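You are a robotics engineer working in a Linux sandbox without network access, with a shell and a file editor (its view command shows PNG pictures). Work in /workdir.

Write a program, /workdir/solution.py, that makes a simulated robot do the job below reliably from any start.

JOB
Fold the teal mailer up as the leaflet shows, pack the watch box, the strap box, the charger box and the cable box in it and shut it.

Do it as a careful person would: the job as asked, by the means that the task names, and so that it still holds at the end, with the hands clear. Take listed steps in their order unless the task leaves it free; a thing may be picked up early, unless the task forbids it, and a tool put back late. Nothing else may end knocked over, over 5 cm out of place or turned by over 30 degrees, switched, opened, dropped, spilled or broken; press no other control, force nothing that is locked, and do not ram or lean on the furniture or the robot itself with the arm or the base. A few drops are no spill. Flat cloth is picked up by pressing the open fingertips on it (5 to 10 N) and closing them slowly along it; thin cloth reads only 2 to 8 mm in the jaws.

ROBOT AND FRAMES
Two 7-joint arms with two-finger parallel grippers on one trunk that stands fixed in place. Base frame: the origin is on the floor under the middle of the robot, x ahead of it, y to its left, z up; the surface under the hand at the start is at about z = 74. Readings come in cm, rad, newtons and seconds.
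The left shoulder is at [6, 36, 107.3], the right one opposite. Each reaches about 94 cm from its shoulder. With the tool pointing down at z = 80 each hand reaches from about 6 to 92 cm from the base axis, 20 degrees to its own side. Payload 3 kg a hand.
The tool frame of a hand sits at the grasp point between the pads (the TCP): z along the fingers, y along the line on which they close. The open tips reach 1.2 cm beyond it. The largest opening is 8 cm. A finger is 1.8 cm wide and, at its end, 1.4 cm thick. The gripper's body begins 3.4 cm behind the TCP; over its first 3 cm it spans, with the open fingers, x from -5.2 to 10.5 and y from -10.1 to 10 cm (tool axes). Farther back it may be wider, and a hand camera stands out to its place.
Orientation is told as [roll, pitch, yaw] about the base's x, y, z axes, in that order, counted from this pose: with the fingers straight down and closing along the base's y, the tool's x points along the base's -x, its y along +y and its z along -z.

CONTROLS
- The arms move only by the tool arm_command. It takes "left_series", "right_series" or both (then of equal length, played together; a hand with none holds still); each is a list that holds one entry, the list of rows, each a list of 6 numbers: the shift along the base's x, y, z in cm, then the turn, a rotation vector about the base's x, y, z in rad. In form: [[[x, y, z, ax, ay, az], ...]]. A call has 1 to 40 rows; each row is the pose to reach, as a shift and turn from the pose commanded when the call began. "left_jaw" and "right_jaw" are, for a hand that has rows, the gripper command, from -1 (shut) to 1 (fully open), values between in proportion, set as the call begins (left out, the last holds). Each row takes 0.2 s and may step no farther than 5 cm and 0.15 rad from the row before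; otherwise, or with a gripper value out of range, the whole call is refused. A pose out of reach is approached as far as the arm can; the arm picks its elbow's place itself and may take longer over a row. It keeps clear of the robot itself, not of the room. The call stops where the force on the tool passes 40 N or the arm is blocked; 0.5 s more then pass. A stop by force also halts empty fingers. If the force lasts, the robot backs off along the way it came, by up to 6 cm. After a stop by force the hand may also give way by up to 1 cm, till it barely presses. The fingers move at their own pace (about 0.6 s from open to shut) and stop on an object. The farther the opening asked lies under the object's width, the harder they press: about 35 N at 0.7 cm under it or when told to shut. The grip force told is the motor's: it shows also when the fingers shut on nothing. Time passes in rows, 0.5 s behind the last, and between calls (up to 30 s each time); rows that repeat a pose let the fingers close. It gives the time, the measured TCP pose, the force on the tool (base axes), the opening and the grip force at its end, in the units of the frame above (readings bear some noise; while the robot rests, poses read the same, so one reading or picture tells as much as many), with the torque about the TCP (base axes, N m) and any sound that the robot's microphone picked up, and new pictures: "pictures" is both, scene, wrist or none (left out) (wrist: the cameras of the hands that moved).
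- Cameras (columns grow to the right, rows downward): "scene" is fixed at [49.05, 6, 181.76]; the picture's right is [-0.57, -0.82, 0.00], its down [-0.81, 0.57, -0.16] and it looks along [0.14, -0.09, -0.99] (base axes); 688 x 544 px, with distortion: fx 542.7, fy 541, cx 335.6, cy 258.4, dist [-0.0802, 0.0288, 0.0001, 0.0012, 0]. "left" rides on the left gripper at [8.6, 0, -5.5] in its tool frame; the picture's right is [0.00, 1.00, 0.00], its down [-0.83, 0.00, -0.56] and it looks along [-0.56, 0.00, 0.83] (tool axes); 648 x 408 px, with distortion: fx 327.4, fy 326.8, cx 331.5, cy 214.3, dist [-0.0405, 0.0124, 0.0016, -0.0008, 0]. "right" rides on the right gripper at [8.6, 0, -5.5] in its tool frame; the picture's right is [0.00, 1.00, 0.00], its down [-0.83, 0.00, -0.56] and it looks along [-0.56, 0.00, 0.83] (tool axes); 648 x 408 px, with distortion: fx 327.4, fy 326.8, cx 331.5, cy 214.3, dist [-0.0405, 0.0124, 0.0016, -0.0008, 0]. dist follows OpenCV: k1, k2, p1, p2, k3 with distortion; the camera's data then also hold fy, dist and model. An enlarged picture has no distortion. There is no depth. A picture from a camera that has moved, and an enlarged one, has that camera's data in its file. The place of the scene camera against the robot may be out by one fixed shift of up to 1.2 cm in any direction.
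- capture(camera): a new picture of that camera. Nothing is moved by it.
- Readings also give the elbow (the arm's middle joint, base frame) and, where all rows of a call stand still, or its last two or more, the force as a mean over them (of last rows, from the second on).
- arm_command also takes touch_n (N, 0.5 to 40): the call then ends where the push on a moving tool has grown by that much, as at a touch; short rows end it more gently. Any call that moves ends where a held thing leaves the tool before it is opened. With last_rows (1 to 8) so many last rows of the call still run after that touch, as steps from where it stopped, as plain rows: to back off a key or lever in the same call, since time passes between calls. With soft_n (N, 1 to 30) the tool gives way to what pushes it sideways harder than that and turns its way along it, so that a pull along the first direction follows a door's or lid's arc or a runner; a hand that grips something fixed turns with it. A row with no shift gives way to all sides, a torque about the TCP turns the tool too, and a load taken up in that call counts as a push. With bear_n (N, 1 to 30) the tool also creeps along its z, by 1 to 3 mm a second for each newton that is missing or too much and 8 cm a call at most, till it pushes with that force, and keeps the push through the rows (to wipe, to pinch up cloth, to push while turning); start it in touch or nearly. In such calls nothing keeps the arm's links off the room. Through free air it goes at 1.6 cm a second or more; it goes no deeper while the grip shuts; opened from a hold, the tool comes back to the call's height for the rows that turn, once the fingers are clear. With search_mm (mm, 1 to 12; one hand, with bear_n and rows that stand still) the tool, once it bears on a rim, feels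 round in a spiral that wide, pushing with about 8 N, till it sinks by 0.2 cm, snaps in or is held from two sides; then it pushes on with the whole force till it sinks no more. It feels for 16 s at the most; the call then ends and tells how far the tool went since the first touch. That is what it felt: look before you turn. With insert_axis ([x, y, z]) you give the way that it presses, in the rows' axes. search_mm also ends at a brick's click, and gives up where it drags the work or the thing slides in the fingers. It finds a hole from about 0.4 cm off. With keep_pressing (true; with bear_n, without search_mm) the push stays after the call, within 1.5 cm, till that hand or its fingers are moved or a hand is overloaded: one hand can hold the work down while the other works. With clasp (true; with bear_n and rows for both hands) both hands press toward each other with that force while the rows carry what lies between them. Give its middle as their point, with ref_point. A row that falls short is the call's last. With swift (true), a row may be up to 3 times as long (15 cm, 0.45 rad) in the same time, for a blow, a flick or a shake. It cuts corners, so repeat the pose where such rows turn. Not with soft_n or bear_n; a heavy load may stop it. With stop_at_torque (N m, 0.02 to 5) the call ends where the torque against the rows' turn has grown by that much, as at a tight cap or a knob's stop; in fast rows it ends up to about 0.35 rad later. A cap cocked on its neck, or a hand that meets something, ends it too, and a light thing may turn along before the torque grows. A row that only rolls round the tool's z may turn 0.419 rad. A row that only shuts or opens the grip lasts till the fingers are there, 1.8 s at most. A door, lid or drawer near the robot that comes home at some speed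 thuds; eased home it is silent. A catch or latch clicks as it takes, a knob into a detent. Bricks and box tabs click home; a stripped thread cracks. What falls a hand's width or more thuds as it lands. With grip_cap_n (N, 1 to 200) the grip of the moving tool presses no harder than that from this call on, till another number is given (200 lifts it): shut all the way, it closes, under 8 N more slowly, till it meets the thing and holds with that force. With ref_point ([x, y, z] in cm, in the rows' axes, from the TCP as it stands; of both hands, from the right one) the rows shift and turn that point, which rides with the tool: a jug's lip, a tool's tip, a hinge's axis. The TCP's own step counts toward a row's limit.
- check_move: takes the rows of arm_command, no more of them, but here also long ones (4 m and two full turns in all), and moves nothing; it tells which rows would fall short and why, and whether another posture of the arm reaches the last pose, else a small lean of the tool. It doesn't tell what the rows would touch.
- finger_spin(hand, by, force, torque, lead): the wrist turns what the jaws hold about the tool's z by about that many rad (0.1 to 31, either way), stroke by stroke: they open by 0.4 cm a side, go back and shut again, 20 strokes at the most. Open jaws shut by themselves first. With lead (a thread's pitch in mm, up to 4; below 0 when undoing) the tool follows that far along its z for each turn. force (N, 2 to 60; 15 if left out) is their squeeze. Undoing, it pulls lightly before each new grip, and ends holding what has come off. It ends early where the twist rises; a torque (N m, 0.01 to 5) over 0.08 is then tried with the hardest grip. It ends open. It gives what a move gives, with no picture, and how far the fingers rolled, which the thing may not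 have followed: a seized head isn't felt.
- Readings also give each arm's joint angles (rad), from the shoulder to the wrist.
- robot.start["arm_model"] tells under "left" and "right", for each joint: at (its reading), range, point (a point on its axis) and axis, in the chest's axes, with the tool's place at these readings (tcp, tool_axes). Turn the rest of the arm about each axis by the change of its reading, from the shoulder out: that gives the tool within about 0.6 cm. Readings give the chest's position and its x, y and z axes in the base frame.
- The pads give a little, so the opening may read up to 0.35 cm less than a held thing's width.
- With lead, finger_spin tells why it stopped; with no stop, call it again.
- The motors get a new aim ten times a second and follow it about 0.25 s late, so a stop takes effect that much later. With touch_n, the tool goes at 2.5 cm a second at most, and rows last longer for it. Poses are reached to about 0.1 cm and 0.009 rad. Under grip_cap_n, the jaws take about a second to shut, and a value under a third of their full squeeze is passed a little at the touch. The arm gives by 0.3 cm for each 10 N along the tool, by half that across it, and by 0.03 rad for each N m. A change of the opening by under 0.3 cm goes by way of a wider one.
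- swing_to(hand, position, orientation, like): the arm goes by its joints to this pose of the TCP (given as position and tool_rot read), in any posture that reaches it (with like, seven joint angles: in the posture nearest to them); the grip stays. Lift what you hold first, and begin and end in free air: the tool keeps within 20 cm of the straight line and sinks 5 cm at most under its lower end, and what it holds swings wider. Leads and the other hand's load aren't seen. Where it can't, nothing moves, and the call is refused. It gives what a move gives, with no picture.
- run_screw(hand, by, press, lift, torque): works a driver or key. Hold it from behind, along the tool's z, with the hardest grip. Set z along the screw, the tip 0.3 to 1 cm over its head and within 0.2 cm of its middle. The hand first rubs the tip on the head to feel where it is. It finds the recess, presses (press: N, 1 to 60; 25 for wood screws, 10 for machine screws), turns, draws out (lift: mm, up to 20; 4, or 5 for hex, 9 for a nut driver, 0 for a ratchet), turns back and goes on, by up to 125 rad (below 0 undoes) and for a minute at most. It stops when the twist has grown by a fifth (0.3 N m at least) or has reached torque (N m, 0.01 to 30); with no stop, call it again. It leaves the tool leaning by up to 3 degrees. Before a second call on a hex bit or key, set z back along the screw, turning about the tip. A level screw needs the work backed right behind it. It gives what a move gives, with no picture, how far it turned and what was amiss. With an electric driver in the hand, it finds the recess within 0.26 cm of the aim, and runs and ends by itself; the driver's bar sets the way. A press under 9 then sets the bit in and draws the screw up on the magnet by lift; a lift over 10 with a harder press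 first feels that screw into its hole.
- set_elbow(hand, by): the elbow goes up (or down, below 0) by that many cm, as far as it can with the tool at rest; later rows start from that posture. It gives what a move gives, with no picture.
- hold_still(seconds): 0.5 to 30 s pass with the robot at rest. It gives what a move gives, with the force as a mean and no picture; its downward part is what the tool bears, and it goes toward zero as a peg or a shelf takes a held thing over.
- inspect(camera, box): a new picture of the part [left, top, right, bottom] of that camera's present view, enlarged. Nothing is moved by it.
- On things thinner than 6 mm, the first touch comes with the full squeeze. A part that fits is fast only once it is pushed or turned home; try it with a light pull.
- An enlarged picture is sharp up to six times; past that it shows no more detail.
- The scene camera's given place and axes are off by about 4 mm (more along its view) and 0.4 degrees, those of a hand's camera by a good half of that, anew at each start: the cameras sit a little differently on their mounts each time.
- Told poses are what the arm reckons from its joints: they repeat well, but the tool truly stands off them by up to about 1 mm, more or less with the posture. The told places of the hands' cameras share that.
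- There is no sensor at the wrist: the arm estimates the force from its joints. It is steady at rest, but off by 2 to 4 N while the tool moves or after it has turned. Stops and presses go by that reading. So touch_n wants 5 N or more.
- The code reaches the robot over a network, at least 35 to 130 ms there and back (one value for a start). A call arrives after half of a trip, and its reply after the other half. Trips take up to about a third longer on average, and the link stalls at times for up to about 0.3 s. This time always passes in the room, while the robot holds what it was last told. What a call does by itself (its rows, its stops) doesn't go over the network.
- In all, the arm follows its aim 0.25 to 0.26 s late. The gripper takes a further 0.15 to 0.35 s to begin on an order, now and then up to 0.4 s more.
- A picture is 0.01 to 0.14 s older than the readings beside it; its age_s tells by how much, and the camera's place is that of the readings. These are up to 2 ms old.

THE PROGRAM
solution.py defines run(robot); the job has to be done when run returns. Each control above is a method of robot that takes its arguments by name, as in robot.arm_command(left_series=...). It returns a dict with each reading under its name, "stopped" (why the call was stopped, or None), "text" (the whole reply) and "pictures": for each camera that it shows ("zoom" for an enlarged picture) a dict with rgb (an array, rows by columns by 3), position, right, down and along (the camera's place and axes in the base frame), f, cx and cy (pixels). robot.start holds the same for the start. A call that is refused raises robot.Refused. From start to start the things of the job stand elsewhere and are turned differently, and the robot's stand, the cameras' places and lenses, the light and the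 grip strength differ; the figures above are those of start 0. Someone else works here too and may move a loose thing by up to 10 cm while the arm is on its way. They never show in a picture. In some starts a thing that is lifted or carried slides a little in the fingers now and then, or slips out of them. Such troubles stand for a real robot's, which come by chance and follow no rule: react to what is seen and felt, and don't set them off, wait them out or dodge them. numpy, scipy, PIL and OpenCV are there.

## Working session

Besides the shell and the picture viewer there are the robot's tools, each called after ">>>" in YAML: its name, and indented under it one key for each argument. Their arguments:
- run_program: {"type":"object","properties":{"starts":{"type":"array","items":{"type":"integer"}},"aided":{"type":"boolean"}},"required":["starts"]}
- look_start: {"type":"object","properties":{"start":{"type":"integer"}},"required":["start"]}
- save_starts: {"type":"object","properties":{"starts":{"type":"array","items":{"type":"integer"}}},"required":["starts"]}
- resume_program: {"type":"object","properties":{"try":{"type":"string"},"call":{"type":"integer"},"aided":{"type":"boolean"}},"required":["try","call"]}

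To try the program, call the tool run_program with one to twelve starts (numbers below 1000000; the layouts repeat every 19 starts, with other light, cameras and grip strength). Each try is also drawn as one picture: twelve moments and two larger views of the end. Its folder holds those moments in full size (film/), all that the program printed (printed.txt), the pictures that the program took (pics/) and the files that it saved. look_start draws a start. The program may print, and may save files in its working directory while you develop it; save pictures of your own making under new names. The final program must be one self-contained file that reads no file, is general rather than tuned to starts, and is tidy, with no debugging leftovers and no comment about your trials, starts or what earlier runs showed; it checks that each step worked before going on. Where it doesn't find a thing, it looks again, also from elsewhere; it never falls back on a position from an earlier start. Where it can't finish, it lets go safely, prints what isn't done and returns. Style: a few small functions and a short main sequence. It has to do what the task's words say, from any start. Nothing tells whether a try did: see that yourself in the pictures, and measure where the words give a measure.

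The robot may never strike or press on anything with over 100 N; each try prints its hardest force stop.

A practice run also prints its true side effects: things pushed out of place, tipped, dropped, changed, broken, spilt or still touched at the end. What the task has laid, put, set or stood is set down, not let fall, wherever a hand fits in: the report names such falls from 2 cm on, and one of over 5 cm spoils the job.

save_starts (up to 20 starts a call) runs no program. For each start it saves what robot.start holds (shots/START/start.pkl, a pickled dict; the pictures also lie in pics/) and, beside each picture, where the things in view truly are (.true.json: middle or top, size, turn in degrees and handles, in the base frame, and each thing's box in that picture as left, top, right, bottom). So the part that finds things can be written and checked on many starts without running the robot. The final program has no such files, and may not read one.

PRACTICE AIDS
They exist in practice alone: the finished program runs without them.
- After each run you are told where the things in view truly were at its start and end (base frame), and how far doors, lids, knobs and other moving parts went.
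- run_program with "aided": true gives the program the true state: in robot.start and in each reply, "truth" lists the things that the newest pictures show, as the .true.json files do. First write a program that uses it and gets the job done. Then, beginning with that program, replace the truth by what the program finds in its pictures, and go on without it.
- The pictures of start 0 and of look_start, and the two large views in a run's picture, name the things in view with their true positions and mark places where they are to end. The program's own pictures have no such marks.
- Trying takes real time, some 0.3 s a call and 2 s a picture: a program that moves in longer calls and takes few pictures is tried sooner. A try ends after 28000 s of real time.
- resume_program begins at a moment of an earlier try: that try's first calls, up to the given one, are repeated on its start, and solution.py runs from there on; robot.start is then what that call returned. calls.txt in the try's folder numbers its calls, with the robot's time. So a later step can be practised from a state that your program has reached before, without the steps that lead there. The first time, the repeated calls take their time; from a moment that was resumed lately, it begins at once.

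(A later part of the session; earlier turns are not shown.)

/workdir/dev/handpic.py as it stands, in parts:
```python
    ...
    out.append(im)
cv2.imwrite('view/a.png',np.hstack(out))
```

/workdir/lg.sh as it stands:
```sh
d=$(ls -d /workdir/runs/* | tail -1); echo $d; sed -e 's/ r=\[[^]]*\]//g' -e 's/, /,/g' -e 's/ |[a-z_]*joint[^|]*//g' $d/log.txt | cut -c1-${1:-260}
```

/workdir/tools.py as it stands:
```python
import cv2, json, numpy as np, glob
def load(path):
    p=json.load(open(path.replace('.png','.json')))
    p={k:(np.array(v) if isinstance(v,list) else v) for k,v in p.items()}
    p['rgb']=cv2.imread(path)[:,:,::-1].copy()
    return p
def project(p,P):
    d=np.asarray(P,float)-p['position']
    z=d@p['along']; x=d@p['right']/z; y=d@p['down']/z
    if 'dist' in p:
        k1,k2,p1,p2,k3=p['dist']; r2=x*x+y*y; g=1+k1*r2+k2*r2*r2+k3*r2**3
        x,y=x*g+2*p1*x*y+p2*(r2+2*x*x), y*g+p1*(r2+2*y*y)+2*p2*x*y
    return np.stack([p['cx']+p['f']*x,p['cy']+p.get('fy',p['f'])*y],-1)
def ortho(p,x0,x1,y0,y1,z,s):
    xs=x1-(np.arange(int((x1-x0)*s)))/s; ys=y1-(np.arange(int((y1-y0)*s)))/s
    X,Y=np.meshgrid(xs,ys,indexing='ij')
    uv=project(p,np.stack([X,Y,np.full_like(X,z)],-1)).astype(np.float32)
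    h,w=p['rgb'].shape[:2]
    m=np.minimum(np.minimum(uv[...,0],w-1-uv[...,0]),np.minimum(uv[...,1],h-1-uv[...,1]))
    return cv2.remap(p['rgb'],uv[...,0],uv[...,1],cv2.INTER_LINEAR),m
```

>>> run_program:
  starts: [0]
  aided: true

```text
start 0: the program ran to its end; ended at 6 s after 8 calls; force stops 0; side effects: none; picture: runs/026_start0/film.png
truly, at the start (base frame, cm): teal mailer middle [60.5, 3.0, 74.1], turned -90.0 degrees; watch box middle [68.0, 39.3, 74.9], turned 104.0 degrees; teal mailer inside top [60.9, 3.0, 74.3], turned -90.0 degrees; strap box middle [69.9, 27.1, 74.8], turned 104.0 degrees; charger box middle [76.2, -34.9, 74.9], turned -120.0 degrees; cable box middle [55.4, -30.4, 74.8], turned 123.0 degrees; teal mailer left inner wall middle [60.5, 21.7, 74.1], turned to 0.0 degrees (shut 90.0, open 0.0); teal mailer left wall top middle [60.5, 18.5, 74.1], turned to 0.0 degrees (shut 90.0, open 0.0); teal mailer left outer wall middle [60.5, 15.3, 74.1], turned to -0.0 degrees (shut 90.0, open 0.0); teal mailer left back ear middle [68.9, 14.5, 74.1], turned to 0.0 degrees (shut 90.0, open 0.0); teal mailer right inner wall middle [60.5, -15.7, 74.1], turned to 0.0 degrees (shut 90.0, open 0.0); teal mailer left front ear middle [52.1, 14.5, 74.1], turned to -0.0 degrees (shut 90.0, open 0.0); teal mailer right wall top middle [60.5, -12.5, 74.1], turned to 0.0 degrees (shut 90.0, open 0.0); teal mailer right front ear middle [52.1, -8.5, 74.1], turned to -0.0 degrees (shut 90.0, open 0.0); teal mailer left lid wing middle [77.5, 13.3, 74.1], turned to 0.0 degrees (shut 90.0, open 0.0); teal mailer right outer wall middle [60.5, -9.3, 74.1], turned to -0.0 degrees (shut 90.0, open 0.0)
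truly, at the end (base frame, cm): teal mailer middle [60.5, 3.0, 74.1], turned -90.0 degrees; watch box middle [68.0, 39.3, 74.9], turned 104.0 degrees; teal mailer inside top [60.9, 3.0, 74.3], turned -90.0 degrees; strap box middle [69.9, 27.1, 74.8], turned 104.0 degrees; cable box middle [55.4, -30.4, 74.8], turned 123.0 degrees; teal mailer right inner wall middle [60.5, -15.7, 74.1], turned to 0.0 degrees (shut 90.0, open 0.0); teal mailer left front ear middle [52.1, 14.5, 74.1], turned to -0.0 degrees (shut 90.0, open 0.0); teal mailer right wall top middle [60.5, -12.5, 74.1], turned to 0.0 degrees (shut 90.0, open 0.0); teal mailer left inner wall middle [60.5, 21.7, 74.1], turned to 0.0 degrees (shut 90.0, open 0.0); teal mailer left wall top middle [60.5, 18.5, 74.1], turned to 0.0 degrees (shut 90.0, open 0.0); teal mailer right outer wall middle [60.5, -9.3, 74.1], turned to -0.0 degrees (shut 90.0, open 0.0); teal mailer right back ear middle [68.9, -8.5, 74.1], turned to 0.0 degrees (shut 90.0, open 0.0); teal mailer left outer wall middle [60.5, 15.3, 74.1], turned to -0.0 degrees (shut 90.0, open 0.0); teal mailer right lid wing middle [77.5, -7.3, 74.1], turned to 0.0 degrees (shut 90.0, open 0.0); teal mailer right front ear middle [52.1, -8.5, 74.1], turned to -0.0 degrees (shut 90.0, open 0.0); teal mailer front wall middle [52.0, 3.0, 74.1], turned to 0.0 degrees (shut 90.0, open 0.0)
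truly, parts that move: teal mailer left inner wall turns from 90 (shut) to 0 (open) degrees: 0 at the start, 0 to 0 on the way, 0 at the end; teal mailer left wall top turns from 90 (shut) to 0 (open) degrees: 0 at the start, 0 to 0 on the way, 0 at the end; teal mailer left outer wall turns from 90 (shut) to 0 (open) degrees: -0 at the start, -0 to -0 on the way, -0 at the end; teal mailer left back ear turns from 90 (shut) to 0 (open) degrees: 0 at the start, 0 to 0 on the way, 0 at the end; teal mailer right inner wall turns from 90 (shut) to 0 (open) degrees: 0 at the start, 0 to 0 on the way, 0 at the end; teal mailer left front ear turns from 90 (shut) to 0 (open) degrees: -0 at the start, -0 to -0 on the way, -0 at the end; teal mailer right wall top turns from 90 (shut) to 0 (open) degrees: 0 at the start, 0 to 0 on the way, 0 at the end; teal mailer right front ear turns from 90 (shut) to 0 (open) degrees: -0 at the start, -0 to -0 on the way, -0 at the end
```

```bash
cd /workdir; sh lg.sh 600
```

```text
/workdir/runs/026_start0
#1 pre t=5.4 L p=[48.04,22.0,89.98] F=[-0.4,1.8,-1.2] w=0.0 R p=[65.93,-22.04,89.98] F=[0.7,0.9,1.1] w=0.0 ||  M=60.5,3.0,-90
CHECK -2.5 0 lean25 side10 yaw180 left hand would fall short: row 4 (row 4: the arm would meet the other arm; short by 2.1 cm and 0.0 rad; another posture of the arm reaches the last pose)
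CHECK -2.5 -3 lean25 side15 yaw180 every row is in reach
CHECK -2.5 -3 lean15 side15 yaw180 left hand would fall short: row 4 (row 4: the arm would meet the other arm; short by 1.8 cm and 0.0 rad; another posture of the arm reaches the last pose)
CHECK -2.5 -3 lean5 side15 yaw180 left hand would fall short: row 4 (row 4: the arm would meet the other arm; short by 2.5 cm and 0.0 rad; another posture of the arm reaches the last pose)
CHECK 0 -3 lean15 side15 yaw180 every row is in reach
CHECK -2.5 -3 lean0 side25 yaw150 left hand would fall short: row 4 (row 4: the arm would meet the other arm; short by 1.0 cm and 0.0 rad; another posture of the arm reaches the last pose)
CHECK -2.5 3 lean25 side15 yaw180 left hand would fall short: row 4 (row 4: the arm would meet the other arm; short by 2.8 cm and 0.0 rad; another posture of the arm reaches the last pose)
```

```bash
cd /workdir
cat > dev/lay.py <<'EOF'
import sys; sys.path.insert(0,'.')
from tools import *
import pickle
tiles=[]
for k in range(19):
    p=load(f'shots/{k}/pics/000_scene.png')
    im,m=ortho(p,35,110,-55,58,74,2.8); im=im[:,:,::-1].copy(); im[m<0]=0
    tr=json.load(open(f'shots/{k}/pics/000_scene.true.json'))
    tr=tr if isinstance(tr,list) else tr['things']
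    def px(x,y): return int((58-y)*2.8),int((110-x)*2.8)
    for x in (45,57,85): cv2.line(im,px(x,58),px(x,-55),(255,255,255),1)
    for y in (-33,0,37): cv2.line(im,px(35,y),px(110,y),(255,255,255),1)
    for t in tr:
        if t['name'].endswith(' box') and 'goal' not in t['name']: cv2.circle(im,px(*t['centre'][:2]),4,(0,0,255),-1)
    cv2.putText(im,str(k),(4,20),0,.7,(0,255,255),2); tiles.append(im)
tiles.append(tiles[0]*0)
cv2.imwrite('view/a.png',np.vstack([np.hstack(tiles[i:i+5]) for i in range(0,20,5)]))
EOF
python3 dev/lay.py
```

```text
(no output)
```

View /workdir/view/a.png

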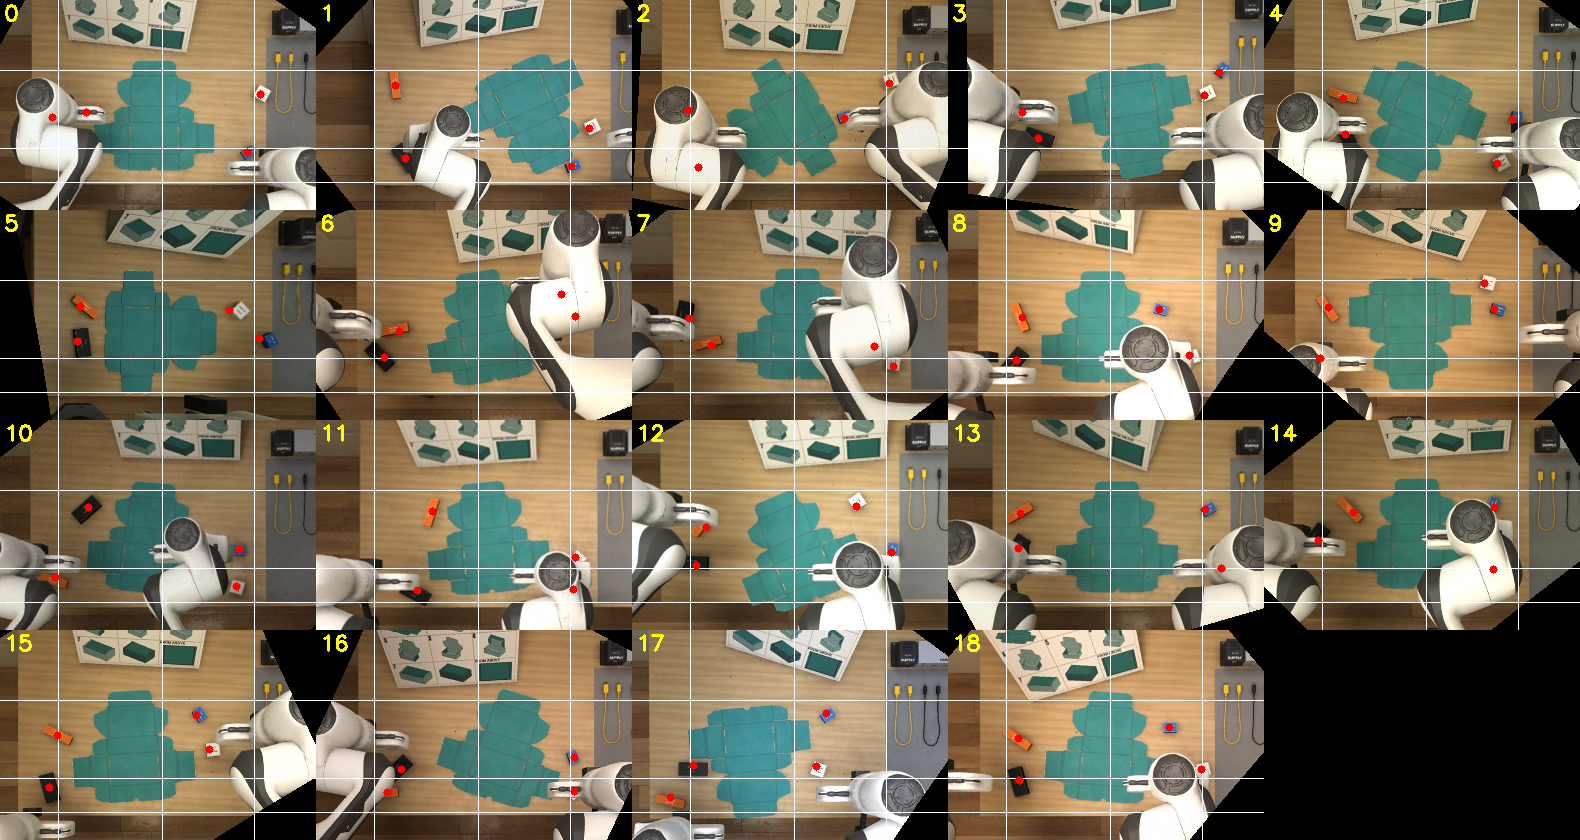

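```bash
cd /workdir; python3 - <<'EOF'
import pickle, json
s=pickle.load(open('shots/0/start.pkl','rb'))
print(s['arm_model']['right'])
print([k for k in s])
tr=json.load(open('shots/0/pics/000_scene.true.json'))
tr=tr if isinstance(tr,list) else tr['things']
for t in tr:
    if 'now' not in t: print(t)
print([t for t in tr if 'now' in t][0])
EOF
head -5 runs/022_start0/calls.txt; tail -2 runs/022_start0/calls.txt
```

```text
{'at': [0.14067, -0.16616, 0.09634, 2.51799, 0.02286, 0.78871, 0.22061], 'range': [[-2.86234, 2.86234], [-1.72788, 1.72788], [-2.86234, 2.86234], [0.10472, 3.03687], [-2.86234, 2.86234], [-0.57596, 3.12414], [-3.64774, 2.07694]], 'point': [[6.0, -36.0, 0.0], [6.0, -36.0, 0.0], [0.83, -36.73, 31.17], [8.73, -34.81, 32.52], [40.96, -27.42, 11.32], [40.96, -27.42, 11.32], [49.55, -25.5, 0.62]], 'axis': [[0.0, 0.0, 1.0], [-0.1402, 0.9901, 0.0], [-0.1637, -0.0232, 0.9862], [-0.2335, 0.9722, -0.0159], [0.6926, 0.1548, -0.7046], [-0.2178, 0.976, 0.0003], [0.0002, 0.0004, -1.0]], 'slides': [False, False, False, False, False, False, False], 'tcp': [49.55, -25.49, -9.38], 'tool_axes': [[-1.0, 0.0011, -0.0002], [0.0011, 1.0, 0.0004], [0.0002, 0.0004, -1.0]]}
['stopped', 'text', 'time', 'left_position', 'left_tool_rot', 'left_force', 'left_wrist_torque', 'left_width', 'left_gripper_force', 'left_joint angles', 'left_elbow', 'right_position', 'right_tool_rot', 'right_force', 'right_wrist_torque', 'right_width', 'right_gripper_force', 'right_joint angles', 'right_elbow', 'chest position', 'chest axes', 'pictures', 'arm_model']
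{'name': 'teal mailer', 'centre': [60.5, 3.0, 74.1], 'size': [18.6, 11.3, 0.3], 'yaw': -90.0, 'tilt': 0, 'foot_top_z': [74.0, 74.3], 'box': [259, 242, 369, 343]}
{'name': 'watch box', 'centre': [68.0, 39.3, 74.9], 'size': [10.0, 4.8, 1.8], 'yaw': 104.0, 'tilt': 0, 'foot_top_z': [74.0, 75.8]}
{'name': 'teal mailer inside', 'top': [60.9, 3.0, 74.3], 'size': [14.2, 8.6], 'yaw': -90.0}
{'name': 'strap box', 'centre': [69.9, 27.1, 74.8], 'size': [10.0, 2.8, 1.6], 'yaw': 104.0, 'tilt': 0, 'foot_top_z': [74.0, 75.6], 'box': [187, 299, 203, 310]}
{'name': 'charger box', 'centre': [76.2, -34.9, 74.9], 'size': [4.6, 4.6, 1.8], 'yaw': -120.0, 'tilt': 0, 'foot_top_z': [74.0, 75.8], 'box': [408, 115, 434, 140]}
{'name': 'cable box', 'centre': [55.4, -30.4, 74.8], 'size': [4.6, 3.4, 1.6], 'yaw': 123.0, 'tilt': 0, 'foot_top_z': [74.0, 75.6], 'box': [452, 205, 476, 233]}
{'name': 'teal mailer left inner wall', 'centre': [60.5, 21.7, 74.1], 'handles': [[60.5, 23.7, 74.1]], 'moves': 'turns', 'axis': [1.0, 0.0, 0.0], 'pivot': [60.5, 18.8, 74.1], 'now': 0.0, 'shut_open': [90.0, 0.0], 'box': [211, 315, 263, 368]}
1 3.8 s arm_command
2 5.4 s arm_command
3 7.4 s arm_command
4 8.3 s arm_command
5 9.7 s arm_command
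36 136.0 s hold_still
37 136.0 s capture
```

```bash
cd /workdir
cat > dev/lib1.py <<'EOF'
import json
import cv2
import numpy as np
from scipy.spatial.transform import Rotation as Rot

A = np.array
X, Y, Z = np.eye(3)
DOWN = np.diag([-1., 1., -1.])
SIDE = {'left': 1, 'right': -1}
OTHER = {'left': 'right', 'right': 'left'}
TIP = 1.22
TABLE = 74.0
SHORT = {'left':'L','right':'R','inner':'in','outer':'out','wall':'','front':'f','back':'b','ear':'E','lid':'lid','wing':'W','top':'top','tuck':'tuck','flap':''}


class Trouble(Exception):
    pass


def sind(a): return np.sin(np.radians(a))
def cosd(a): return np.cos(np.radians(a))
def unit(v): return A(v, float) / np.linalg.norm(v)
def turn(axis, deg): return Rot.from_rotvec(np.radians(deg) * unit(axis)).as_matrix()


def hand(yaw=0, x=0, y=0):
    """Tool turned by yaw, its wrist then leaning by x and y degrees toward +x and +y."""
    lean = np.hypot(x, y)
    return (turn([-y, x, 0], lean) if lean else np.eye(3)) @ turn(Z, yaw) @ DOWN


def split(R, h):
    """The arguments of hand() that give R, with the yaw inside the wrist's range."""
    up = -R[:, 2]
    lean = np.degrees(np.arccos(np.clip(up[2], -1, 1)))
    x, y = lean * up[:2] / max(np.hypot(*up[:2]), 1e-9)
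    flat = hand(0, x, y) @ DOWN
    flat = flat.T @ R @ DOWN
    middle = -70 * SIDE[h]
    return A([(np.degrees(np.arctan2(flat[1, 0], flat[0, 0])) - middle + 180) % 360 - 180 + middle, x, y])


def tip_corner(R, way, gap=0):
    """The corner of the fingertips (tool frame) that lies farthest along way."""
    corners = A([[a, b, TIP] for a in (-.9, .9) for b in (-1.4 - gap / 2, 1.4 + gap / 2)])
    depth = corners @ R.T @ way
    return corners[depth > depth.max() - .02].mean(0)


class Frame:
    def __init__(self, x, y, yaw):
        self.origin, self.yaw, self.R = A([x, y, TABLE]), yaw, turn(Z, yaw)

    def point(self, p):
        return self.origin + A(p, float) @ self.R.T

    def pose(self, p, R, tool_point=(0, 0, 0)):
        return self.point(A(p, float) - R @ A(tool_point, float)), self.R @ R


class Rig:
    strict = True
    def __init__(s, robot):
        s.robot = robot; s.last = robot.start; s.cmd = {}; s.n = 0; s.ang = {}
        s.f = open('log.txt', 'w')
        for h in SIDE: s.sync(h)
    def log(s, *a):
        print(*a, file=s.f, flush=True)
    def pose(s, h):
        return A(s.last[h + '_position'], float), Rot.from_euler('xyz', s.last[h + '_tool_rot']).as_matrix() @ DOWN
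    def sync(s, h): s.cmd[h] = s.pose(h)
    def note(s, tag, hands):
        r = s.last; s.n += 1
        t = f"#{s.n} {tag} t={r.get('time'):.0f}"
        M = truth_frame(s)
        for h in hands:
            t += f" {h[0].upper()} p={np.round((A(r[h+'_position']) - M.origin) @ M.R, 2).tolist()} F={np.round(A(r[h+'_force']) @ M.R).astype(int).tolist()}" + (f" w={r[h+'_width']}" if r[h+'_width'] > .05 else '')
        bad = ''
        if r.get('stopped'): bad += ' STOP:' + str(r['stopped'])[:90]
        for l in r['text'].split('\n'):
            if 'sound' in l or 'short' in l or 'heard' in l: bad += ' |' + l[:190]
        tr = r.get('truth') or []
        t += bad + ' || '
        for x in tr:
            if 'now' in x:
                k = ''.join(SHORT.get(w, w) for w in x['name'].split()[2:])
                if abs(x['now'] - s.ang.get(k, 0)) > 1.5: t += f"{k}={x['now']:.0f} "; s.ang[k] = x['now']
        for x in tr:
            if x['name'] == 'teal mailer': t += f"M={x['centre'][0]},{x['centre'][1]},{x['yaw']+90:.0f}" + (f" tilt{x['tilt']}" if x["tilt"] else "")
        if tag != '-' or bad: s.log(t)
    def go(s, left=None, right=None, step=4.0, hold=0, tag='-', **kw):
        paths = {h: (p if isinstance(p, list) else [p]) for h, p in (('left', left), ('right', right)) if p is not None}
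        n = max(map(len, paths.values()))
        knots = {h: [s.cmd[h]] + p + [p[-1]] * (n - len(p)) for h, p in paths.items()}
        spin = {h: [Rot.from_matrix(b[1] @ a[1].T).as_rotvec() for a, b in zip(k, k[1:])] for h, k in knots.items()}
        size = [max(max(np.linalg.norm(k[i + 1][0] - k[i][0]), np.linalg.norm(spin[h][i]) * max(step, 1) / .13) for h, k in knots.items()) + 1e-6 for i in range(n)]
        ends = np.r_[0, np.cumsum(size)]
        m = 1
        while True:
            pace = np.minimum(step, .5 * np.minimum(np.arange(1, m + 1) * 2, np.arange(m, 0, -1) ** 1.5))
            if pace.sum() >= ends[-1]: break
            m += 1
        rows = {h: [] for h in paths}
        for u in np.interp(np.cumsum(pace) / pace.sum() * ends[-1], ends, np.arange(n + 1)):
            i = min(int(u), n - 1); f = u - i
            for h, k in knots.items():
                rows[h].append((k[i][0] + f * (k[i + 1][0] - k[i][0]), Rot.from_rotvec(f * spin[h][i]).as_matrix() @ k[i][1]))
        for h in rows: rows[h] += [rows[h][-1]] * hold
        for i in range(0, len(next(iter(rows.values()))), 40):
            ser = {h + '_series': [[[*map(float, p - s.cmd[h][0]), *map(float, Rot.from_matrix(R @ s.cmd[h][1].T).as_rotvec())] for p, R in r[i:i + 40]]] for h, r in rows.items()}
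            s.last = s.robot.arm_command(**ser, **kw)
            s.note(tag, list(paths))
            for h, r in rows.items():
                s.cmd[h] = r[i:i + 40][-1]
                if s.last['stopped'] or 'bear_n' in kw or 'soft_n' in kw or 'short by' in s.last['text']: s.sync(h)
            if (s.last['stopped'] and 'touch_n' not in kw or 'short by' in s.last['text']) and s.strict: raise Trouble('stop')
            if s.last['stopped']: break
        return s.last
    def move(s, h, path, jaw=None, **kw):
        if jaw is not None: kw[h + '_jaw'] = float(np.clip(jaw / 4 - 1, -1, 1))
        return s.go(**{h: path}, **kw)
    def route(s, h, goal, top):
        (p, R), (q, S) = s.cmd[h], goal
        a, b = split(R, h), split(S, h)
        z = max(p[2], q[2], TABLE + top)
        knots = [(A([*(p + u * (q - p))[:2], z]), hand(*(a + u * (b - a)))) for u in np.linspace(0, 1, 7)]
        return knots + [goal]
    def travel(s, top=10, jaws={}, tag='-', **goals):
        return s.go(**{h: s.route(h, q, top) for h, q in goals.items()}, **{h + '_jaw': float(w / 4 - 1) for h, w in jaws.items()}, tag=tag)
    def check(s, tag='', **paths):
        ser = {}
        n = max(len(p) for p in paths.values())
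        for h, p in paths.items():
            p = p + [p[-1]] * (n - len(p))
            ser[h + '_series'] = [[[*map(float, q - s.cmd[h][0]), *map(float, Rot.from_matrix(R @ s.cmd[h][1].T).as_rotvec())] for q, R in p]]
        try: t = s.robot.check_move(**ser)['text']
        except s.robot.Refused as e: t = 'REFUSED ' + str(e)
        s.n += 1; s.log('CHECK', tag, t.replace('\n', ' | ')[:600])
    def shift(s, h, d, **kw):
        return s.move(h, (s.cmd[h][0] + A(d), s.cmd[h][1]), **kw)
    def still(s, t, tag='-'):
        s.last = s.robot.hold_still(seconds=t); s.note(tag, []); return s.last
    def snap(s, cam):
        r = s.robot.capture(camera=cam); s.n += 1; return r['pictures'][cam]
    def zoom(s, cam, box):
        r = s.robot.inspect(camera=cam, box=box); s.n += 1; return r['pictures']['zoom']
    def peek(s, half=26):
        c = s.robot.start.get('pictures', {}).get('scene') or getattr(s, 'cam', None) or s.snap('scene')
        s.cam = c
        d = truth_frame(s).point([2, 0, 4]) - A(c['position']); z = d @ A(c['along'])
        u, v, r = c['cx'] + c['f'] * (d @ A(c['right'])) / z, c['cy'] + c['f'] * (d @ A(c['down'])) / z, c['f'] * half / z
        s.zoom('scene', [max(0, int(u - r)), max(0, int(v - r)), int(u + r), int(v + r)])


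def truth_frame(g):
    for t in g.last.get('truth') or []:
        if t['name'] == 'teal mailer': g.M = Frame(*t['centre'][:2], t['yaw'] + 90)
    return getattr(g, 'M', Frame(0, 0, 0))


def run(robot):
    g = Rig(robot)
    try: main(g)
    except Trouble as e: g.log('HALT', e); g.peek()

EOF
cat > dev/st.py <<'EOF'

HX, HY, WALL, CARD, MID = 5.65, 9.3, 5.8, .28, .14


def up(pose, dz):
    return pose[0] + dz * Z, pose[1]


def rest_pose(h):
    return A([50, 36 * SIDE[h], 102.]), hand(-40 * SIDE[h])


def drag_stroke(g, M, goal):
    hub = A([4, 0, CARD])
    spin = (goal.yaw - M.yaw + 180) % 360 - 180
    share = 1 / np.ceil(max(abs(spin), 1) / 62)
    start, shift = M.point(hub), (goal.point(hub) - M.point(hub)) * share
    spin *= share
    paths = {}
    for h, s in SIDE.items():
        R = hand(-83 * s, -8, 16 * s)
        paths[h] = [(start + u * shift + turn(Z, spin * (u - .5)) @ [0, 10.5 * s, 0] - R @ tip_corner(R, -Z), R) for u in np.linspace(0, 1, 9)]
    g.travel(top=6, jaws={'left': 0, 'right': 0}, **{h: up(p[0], 1.5) for h, p in paths.items()})
    g.go(**{h: up(p[0], .3) for h, p in paths.items()}, step=1)
    g.go(**{h: g.cmd[h] for h in SIDE}, hold=6, bear_n=7, tag='press')
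    g.go(**{h: [(q + g.cmd[h][0] - p[0][0], R) for q, R in p[1:]] for h, p in paths.items()}, step=.8, bear_n=7, tag='drag')
    g.go(**{h: up(g.cmd[h], 4) for h in SIDE}, tag='lifted')


def hold_down(g, h, M, spot, R, force=15, gap=0, top=10, height=CARD):
    pose = M.pose([*spot, CARD], R, tip_corner(R, -Z, gap))
    g.travel(top=top, jaws={h: gap}, **{h: up(pose, height + 1.5)})
    g.move(h, up(pose, .25), step=.7)
    g.move(h, g.cmd[h], hold=6, bear_n=force, insert_axis=[0, 0, -1], keep_pressing=True, tag='hold')


def let_go(g, h, dz=4):
    g.shift(h, dz * Z, step=2, tag='off')


def press_pose(M, hinge, along, normal, r, R):
    """The fingertips' leading corner on the outer face of a panel, r from its crease."""
    return M.pose(A(hinge, float) + r * along - MID * normal, R, tip_corner(R, normal))


def raise_front(g, M):
    y = 3
    hold_down(g, 'right', M, (7.8, 0), hand(180, 14, -8))
    toe, face = (-.9, 0, TIP), (-.9, 0, 1.05)
    edge = -HX - WALL
    g.travel(top=6, jaws={'left': 0}, left=M.pose([edge - 1, y, 1.5], hand(), toe))
    g.move('left', M.pose([edge - 1, y, .03], hand(), toe), step=.5)
    g.move('left', M.pose([edge + .15, y, .03], hand(), toe), step=.3, tag='preload')
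    def lift(a, inset=0):
        r = 17.1 - .2 - np.interp(a, [0, 15, 40], [0, .12, .2]) - inset
        return M.pose([HX - r * cosd(a), y, .2 + r * sind(a)], hand(0, -np.interp(a, [0, 6, 14, 22], [0, 33, 45, 52])), face)
    now = 0
    for top in (6, 14, 25, 40):
        g.move('left', [lift(a) for a in np.linspace(now, top, 6)], step=2, tag=f'lift{top}'); now = top
    g.move('left', lift(40, 1.6), step=.5, tag='under')
    g.still(5, 'held')
    g.move('left', [lift(a, 1.6) for a in np.linspace(40, 24, 4)], step=1, tag='lower')
    let_go(g, 'right')
    g.peek()
EOF
cat > dev/m.py <<'EOF'

def main(g):
    goal = Frame(57, 0, -28)
    for _ in range(5):
        M = truth_frame(g)
        if abs(M.yaw - goal.yaw) < 4 and np.linalg.norm(M.origin - goal.origin) < 1.5: break
        drag_stroke(g, M, goal)
    g.travel(left=rest_pose('left'), right=rest_pose('right'), tag='== placed')
    raise_front(g, truth_frame(g))
EOF
echo 'cd /workdir; cat dev/lib1.py dev/st.py dev/m.py > solution.py; python3 -m py_compile solution.py' > mk.sh; sh mk.sh; python3 -c "
import solution as s, numpy as np
for h in ('left','right'):
  for a in ((30,10,-20),(180,14,-8),(-170,0,40)): print(h,a,s.split(s.hand(*a),h).round(1), (-s.hand(*a)[:,2]).round(2))"
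```

```text
left (30, 10, -20) [ 30.  10. -20.] [ 0.17 -0.34  0.92]
left (180, 14, -8) [-180.   14.   -8.] [ 0.24 -0.14  0.96]
left (-170, 0, 40) [-170.   -0.   40.] [-0.    0.64  0.77]
right (30, 10, -20) [ 30.  10. -20.] [ 0.17 -0.34  0.92]
right (180, 14, -8) [180.  14.  -8.] [ 0.24 -0.14  0.96]
right (-170, 0, 40) [190.  -0.  40.] [-0.    0.64  0.77]
```

>>> run_program:
  starts: [13]
  aided: true

```text
start 13: the program ran to its end; ended at 58 s after 26 calls; force stops 0; side effects: none; picture: runs/027_start13/film.png
truly, at the start (base frame, cm): teal mailer middle [60.5, -2.0, 74.1], turned -90.0 degrees; watch box middle [64.2, 32.9, 74.9], turned 147.0 degrees; teal mailer inside top [60.9, -2.0, 74.3], turned -90.0 degrees; strap box middle [76.7, 32.1, 74.8], turned 120.0 degrees; charger box middle [56.8, -39.5, 74.9], turned 136.0 degrees; cable box middle [77.9, -34.1, 74.8], turned -60.0 degrees; teal mailer left front ear middle [52.1, 9.5, 74.1], turned to -0.0 degrees (shut 90.0, open 0.0); teal mailer left inner wall middle [60.5, 16.7, 74.1], turned to 0.0 degrees (shut 90.0, open 0.0); teal mailer left wall top middle [60.5, 13.5, 74.1], turned to 0.0 degrees (shut 90.0, open 0.0); teal mailer left outer wall middle [60.5, 10.3, 74.1], turned to -0.0 degrees (shut 90.0, open 0.0); teal mailer right inner wall middle [60.5, -20.6, 74.1], turned to 0.0 degrees (shut 90.0, open 0.0); teal mailer right wall top middle [60.5, -17.5, 74.1], turned to 0.0 degrees (shut 90.0, open 0.0); teal mailer right front ear middle [52.1, -13.5, 74.1], turned to -0.0 degrees (shut 90.0, open 0.0); teal mailer right outer wall middle [60.5, -14.2, 74.1], turned to -0.0 degrees (shut 90.0, open 0.0); teal mailer front wall middle [52.0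, -2.0, 74.1], turned to 0.0 degrees (shut 90.0, open 0.0); teal mailer left back ear middle [68.9, 9.5, 74.1], turned to 0.0 degrees (shut 90.0, open 0.0)
truly, at the end (base frame, cm): teal mailer middle [57.2, 0.0, 74.1], turned -118.0 degrees; watch box middle [64.2, 32.9, 74.9], turned 147.0 degrees; teal mailer inside top [57.5, -0.2, 74.3], turned -118.0 degrees; strap box middle [76.7, 32.1, 74.8], turned 120.0 degrees; charger box middle [56.8, -39.5, 74.9], turned 136.0 degrees; cable box middle [77.9, -34.1, 74.8], turned -60.0 degrees; teal mailer back wall middle [64.8, -4.0, 74.1], turned to 0.0 degrees (shut 90.0, open 0.0); teal mailer front wall middle [49.7, 4.0, 74.2], turned to 0.9 degrees (shut 90.0, open 0.0); teal mailer left front ear middle [55.1, 14.1, 74.2], turned to 0.0 degrees (shut 90.0, open 0.0); teal mailer lid middle [72.2, -7.9, 74.2], turned to 0.0 degrees (shut 90.0, open 0.0); teal mailer left back ear middle [70.0, 6.2, 74.2], turned to 0.1 degrees (shut 90.0, open 0.0); teal mailer right back ear middle [59.3, -14.1, 74.2], turned to 0.0 degrees (shut 90.0, open 0.0); teal mailer left outer wall middle [62.9, 10.8, 74.2], turned to 0.1 degrees (shut 90.0, open 0.0); teal mailer left lid wing middle [77.1, 1.2, 74.2], turned to 0.1 degrees (shut 90.0, open 0.0); teal mailer right outer wall middle [51.5, -10.8, 74.2], turned to 0.2 degrees (shut 90.0, open 0.0); teal mailer right front ear middle [44.4, -6.2, 74.2], turned to 0.1 degrees (shut 90.0, open 0.0)
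truly, parts that move: teal mailer left front ear turns from 90 (shut) to 0 (open) degrees: -0 at the start, -0 to 0.1 on the way, 0 at the end; teal mailer left inner wall turns from 90 (shut) to 0 (open) degrees: 0 at the start, 0 to 0 on the way, 0 at the end; teal mailer left wall top turns from 90 (shut) to 0 (open) degrees: 0 at the start, 0 to 0 on the way, 0 at the end; teal mailer left outer wall turns from 90 (shut) to 0 (open) degrees: -0 at the start, -0 to 0.2 on the way, 0.1 at the end; teal mailer right inner wall turns from 90 (shut) to 0 (open) degrees: 0 at the start, 0 to 0 on the way, -0 at the end; teal mailer right wall top turns from 90 (shut) to 0 (open) degrees: 0 at the start, 0 to 0 on the way, -0 at the end; teal mailer right front ear turns from 90 (shut) to 0 (open) degrees: -0 at the start, -0 to 0.1 on the way, 0.1 at the end; teal mailer right outer wall turns from 90 (shut) to 0 (open) degrees: -0 at the start, -0 to 0.2 on the way, 0.2 at the end
```

```bash
cd /workdir; sh lg.sh 330
```

```text
/workdir/runs/027_start13
#3 press t=8 L p=[2.81,9.74,1.82] F=[-1,0,5] R p=[7.93,-9.78,1.77] F=[-1,-4,7] || M=60.5,-2.0,0
#4 drag t=11 L p=[3.18,10.26,1.78] F=[-2,1,7] R p=[6.93,-9.37,1.71] F=[7,0,10] || M=57.3,-0.2,-24
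#5 lifted t=12 L p=[3.49,10.2,5.61] F=[0,1,2] R p=[6.73,-9.48,5.11] F=[1,-1,-1] || M=57.1,-0.1,-24
#8 press t=17 L p=[0.64,9.52,1.82] F=[0,1,6] R p=[9.33,-8.5,1.73] F=[-2,-2,6] || M=57.2,-0.1,-25
#9 drag t=18 L p=[0.88,9.62,1.79] F=[-3,0,6] R p=[9.12,-8.61,1.73] F=[3,1,7] || M=57.1,-0.1,-27
#10 lifted t=20 L p=[0.86,9.69,5.64] F=[-1,1,2] R p=[9.17,-8.65,5.32] F=[1,-1,-1] || M=57.0,0.0,-28
#11 == placed t=24 L p=[-23.06,28.61,27.85] F=[0,1,1] R p=[10.49,-35.16,27.63] F=[1,1,0] || M=57.0,0.0,-28
#14 hold t=32 R p=[6.99,1.11,1.68] F=[-3,-6,15] || M=57.0,0.0,-28
#17 preload t=39 L p=[-12.34,2.97,1.25] F=[-4,-1,5] || M=57.1,0.0,-28
#18 lift6 t=43 L p=[-12.66,2.89,2.21] F=[1,-1,1] || M=57.3,0.0,-28
#19 lift14 t=44 L p=[-12.28,2.9,4.28] F=[1,0,2] || M=57.3,0.0,-28
#20 lift25 t=46 L p=[-11.23,2.91,7.07] F=[2,-2,1] || M=57.3,0.0,-28
#21 lift40 t=47 L p=[-8.78,2.95,10.74] F=[1,-2,2] || M=57.3,0.0,-28
#22 under t=49 L p=[-7.55,2.88,9.68] F=[0,0,2] || M=57.3,0.0,-28
#23 held t=54 || M=57.3,0.0,-28
#24 lower t=56 L p=[-9.84,2.9,6.15] F=[1,-1,2] || M=57.3,0.0,-28
#25 off t=57 R p=[6.83,1.0,4.8] F=[1,-1,-2] || M=57.2,0.0,-28
```

```bash
cd /workdir
sed -i "s/t={r.get('time'):.0f}/t={r.get('time'):.1f}/" dev/lib1.py
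python3 - <<'EOF'
s=open('dev/st.py').read()
a=s.index("    g.travel(top=6, jaws={'left': 0}, left=M.pose([edge - 1")
s=s[:a]+'''    g.travel(top=6, jaws={'left': 0}, left=M.pose([edge - .7, y, 1.5], hand(), toe))
    g.move('left', M.pose([edge - .7, y, .03], hand(), toe), step=.5, tag='down')
    push = dict(bear_n=6, insert_axis=(M.R @ X).tolist())
    g.move('left', g.cmd['left'], hold=4, **push, tag='edge')
    def lift(a, inset=0):
        r = 17.1 - inset
        return M.pose([HX - r * cosd(a), y, .2 + r * sind(a)], hand(0, -np.interp(a, [0, 6, 14, 22], [0, 40, 48, 52])), face)
    def follow(a, b, **kw):
        off = ((g.cmd['left'][0] - lift(a)[0]) @ M.R)[0]
        M.origin += off * M.R @ X
        g.move('left', [lift(u) for u in np.linspace(a, b, 6)[1:]], step=2, tag=f'lift{b} off{off:.2f}', **kw)
    follow(0, 10, **push)
    follow(10, 20, **push)
    follow(20, 40)
    g.move('left', lift(40, 1.6), step=.5, tag='under')
    g.still(5, 'held')
    g.move('left', [lift(a, 1.6) for a in np.linspace(40, 24, 4)], step=1, tag='lower')
    let_go(g, 'right')
    g.peek()
'''
open('dev/st.py','w').write(s)
EOF
cat > dev/m.py <<'EOF'

def main(g):
    raise_front(g, truth_frame(g))
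EOF
sh mk.sh
```

```text
(no output)
```

>>> resume_program:
  try: "027_start13"
  call: 11
  aided: true

```text
start 13: the program ran to its end; ended at 41 s after 9 calls; force stops 0; side effects: post box back is still touched; picture: runs/028_start13/film.png
truly, at the start (base frame, cm): teal mailer middle [60.5, -2.0, 74.1], turned -90.0 degrees; watch box middle [64.2, 32.9, 74.9], turned 147.0 degrees; teal mailer inside top [60.9, -2.0, 74.3], turned -90.0 degrees; strap box middle [76.7, 32.1, 74.8], turned 120.0 degrees; charger box middle [56.8, -39.5, 74.9], turned 136.0 degrees; cable box middle [77.9, -34.1, 74.8], turned -60.0 degrees; teal mailer left front ear middle [52.1, 9.5, 74.1], turned to -0.0 degrees (shut 90.0, open 0.0); teal mailer left inner wall middle [60.5, 16.7, 74.1], turned to 0.0 degrees (shut 90.0, open 0.0); teal mailer left wall top middle [60.5, 13.5, 74.1], turned to 0.0 degrees (shut 90.0, open 0.0); teal mailer left outer wall middle [60.5, 10.3, 74.1], turned to -0.0 degrees (shut 90.0, open 0.0); teal mailer right inner wall middle [60.5, -20.6, 74.1], turned to 0.0 degrees (shut 90.0, open 0.0); teal mailer right wall top middle [60.5, -17.5, 74.1], turned to 0.0 degrees (shut 90.0, open 0.0); teal mailer right front ear middle [52.1, -13.5, 74.1], turned to -0.0 degrees (shut 90.0, open 0.0); teal mailer right outer wall middle [60.5, -14.2, 74.1], turned to -0.0 degrees (shut 90.0, open 0.0); teal mailer front wall middle [52.0, -2.0, 74.1], turned to 0.0 degrees (shut 90.0, open 0.0); teal mailer left back ear middle [68.9, 9.5, 74.1], turned to 0.0 degrees (shut 90.0, open 0.0)
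truly, at the end (base frame, cm): teal mailer middle [57.2, 0.0, 74.2], turned -118.0 degrees; watch box middle [64.2, 32.9, 74.9], turned 147.0 degrees; teal mailer inside top [57.6, -0.2, 74.3], turned -118.0 degrees; strap box middle [76.7, 32.1, 74.8], turned 120.0 degrees; charger box middle [56.8, -39.5, 74.9], turned 136.0 degrees; cable box middle [77.9, -34.1, 74.8], turned -60.0 degrees; teal mailer back wall middle [64.8, -4.0, 74.1], turned to 0.1 degrees (shut 90.0, open 0.0); teal mailer front wall middle [49.7, 4.0, 74.2], turned to 0.1 degrees (shut 90.0, open 0.0); teal mailer left front ear middle [55.1, 14.1, 74.2], turned to 0.0 degrees (shut 90.0, open 0.0); teal mailer lid middle [72.2, -7.9, 74.1], turned to 0.0 degrees (shut 90.0, open 0.0); teal mailer left back ear middle [70.0, 6.3, 74.2], turned to 0.1 degrees (shut 90.0, open 0.0); teal mailer right back ear middle [59.3, -14.1, 74.2], turned to 0.1 degrees (shut 90.0, open 0.0); teal mailer left outer wall middle [62.9, 10.9, 74.2], turned to 0.0 degrees (shut 90.0, open 0.0); teal mailer left lid wing middle [77.1, 1.2, 74.2], turned to 0.1 degrees (shut 90.0, open 0.0); teal mailer right front ear middle [44.4, -6.2, 74.2], turned to 0.1 degrees (shut 90.0, open 0.0); teal mailer right lid wing middle [67.5, -17.1, 74.2], turned to 0.1 degrees (shut 90.0, open 0.0)
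truly, parts that move: teal mailer left front ear turns from 90 (shut) to 0 (open) degrees: -0 at the start, -0 to 0.1 on the way, 0 at the end; teal mailer left inner wall turns from 90 (shut) to 0 (open) degrees: 0 at the start, 0 to 0 on the way, 0 at the end; teal mailer left wall top turns from 90 (shut) to 0 (open) degrees: 0 at the start, 0 to 0 on the way, 0 at the end; teal mailer left outer wall turns from 90 (shut) to 0 (open) degrees: -0 at the start, -0 to -0 on the way, 0 at the end; teal mailer right inner wall turns from 90 (shut) to 0 (open) degrees: 0 at the start, 0 to 0 on the way, -0 at the end; teal mailer right wall top turns from 90 (shut) to 0 (open) degrees: 0 at the start, 0 to 0 on the way, -0 at the end; teal mailer right front ear turns from 90 (shut) to 0 (open) degrees: -0 at the start, -0 to 0.1 on the way, 0.1 at the end; teal mailer right outer wall turns from 90 (shut) to 0 (open) degrees: -0 at the start, -0 to 0.1 on the way, 0 at the end
```

```bash
cd /workdir; sh lg.sh 330
```

```text
/workdir/runs/028_start13
#3 hold t=32.5 R p=[7.22,1.22,1.7] F=[-1,-5,14] || M=57.1,0.0,-28
#5 down t=37.8 L p=[-13.21,2.91,1.3] F=[0,0,0] || M=57.1,0.0,-28
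#6 edge t=39.5 L p=[-12.54,2.86,1.27] F=[-1,-1,1] || M=57.1,0.0,-28
#7 lift10 off-0.10 t=41.1 L p=[-11.94,2.94,2.03] F=[0,0,1] |left hand out of reach,approached as far as the arm can: row 5 (row 5: joint 6 at its end (1 is at the shoulder); short by 0.0 cm and 0.0 rad) || M=57.2,0.0,-28
HALT stop
```

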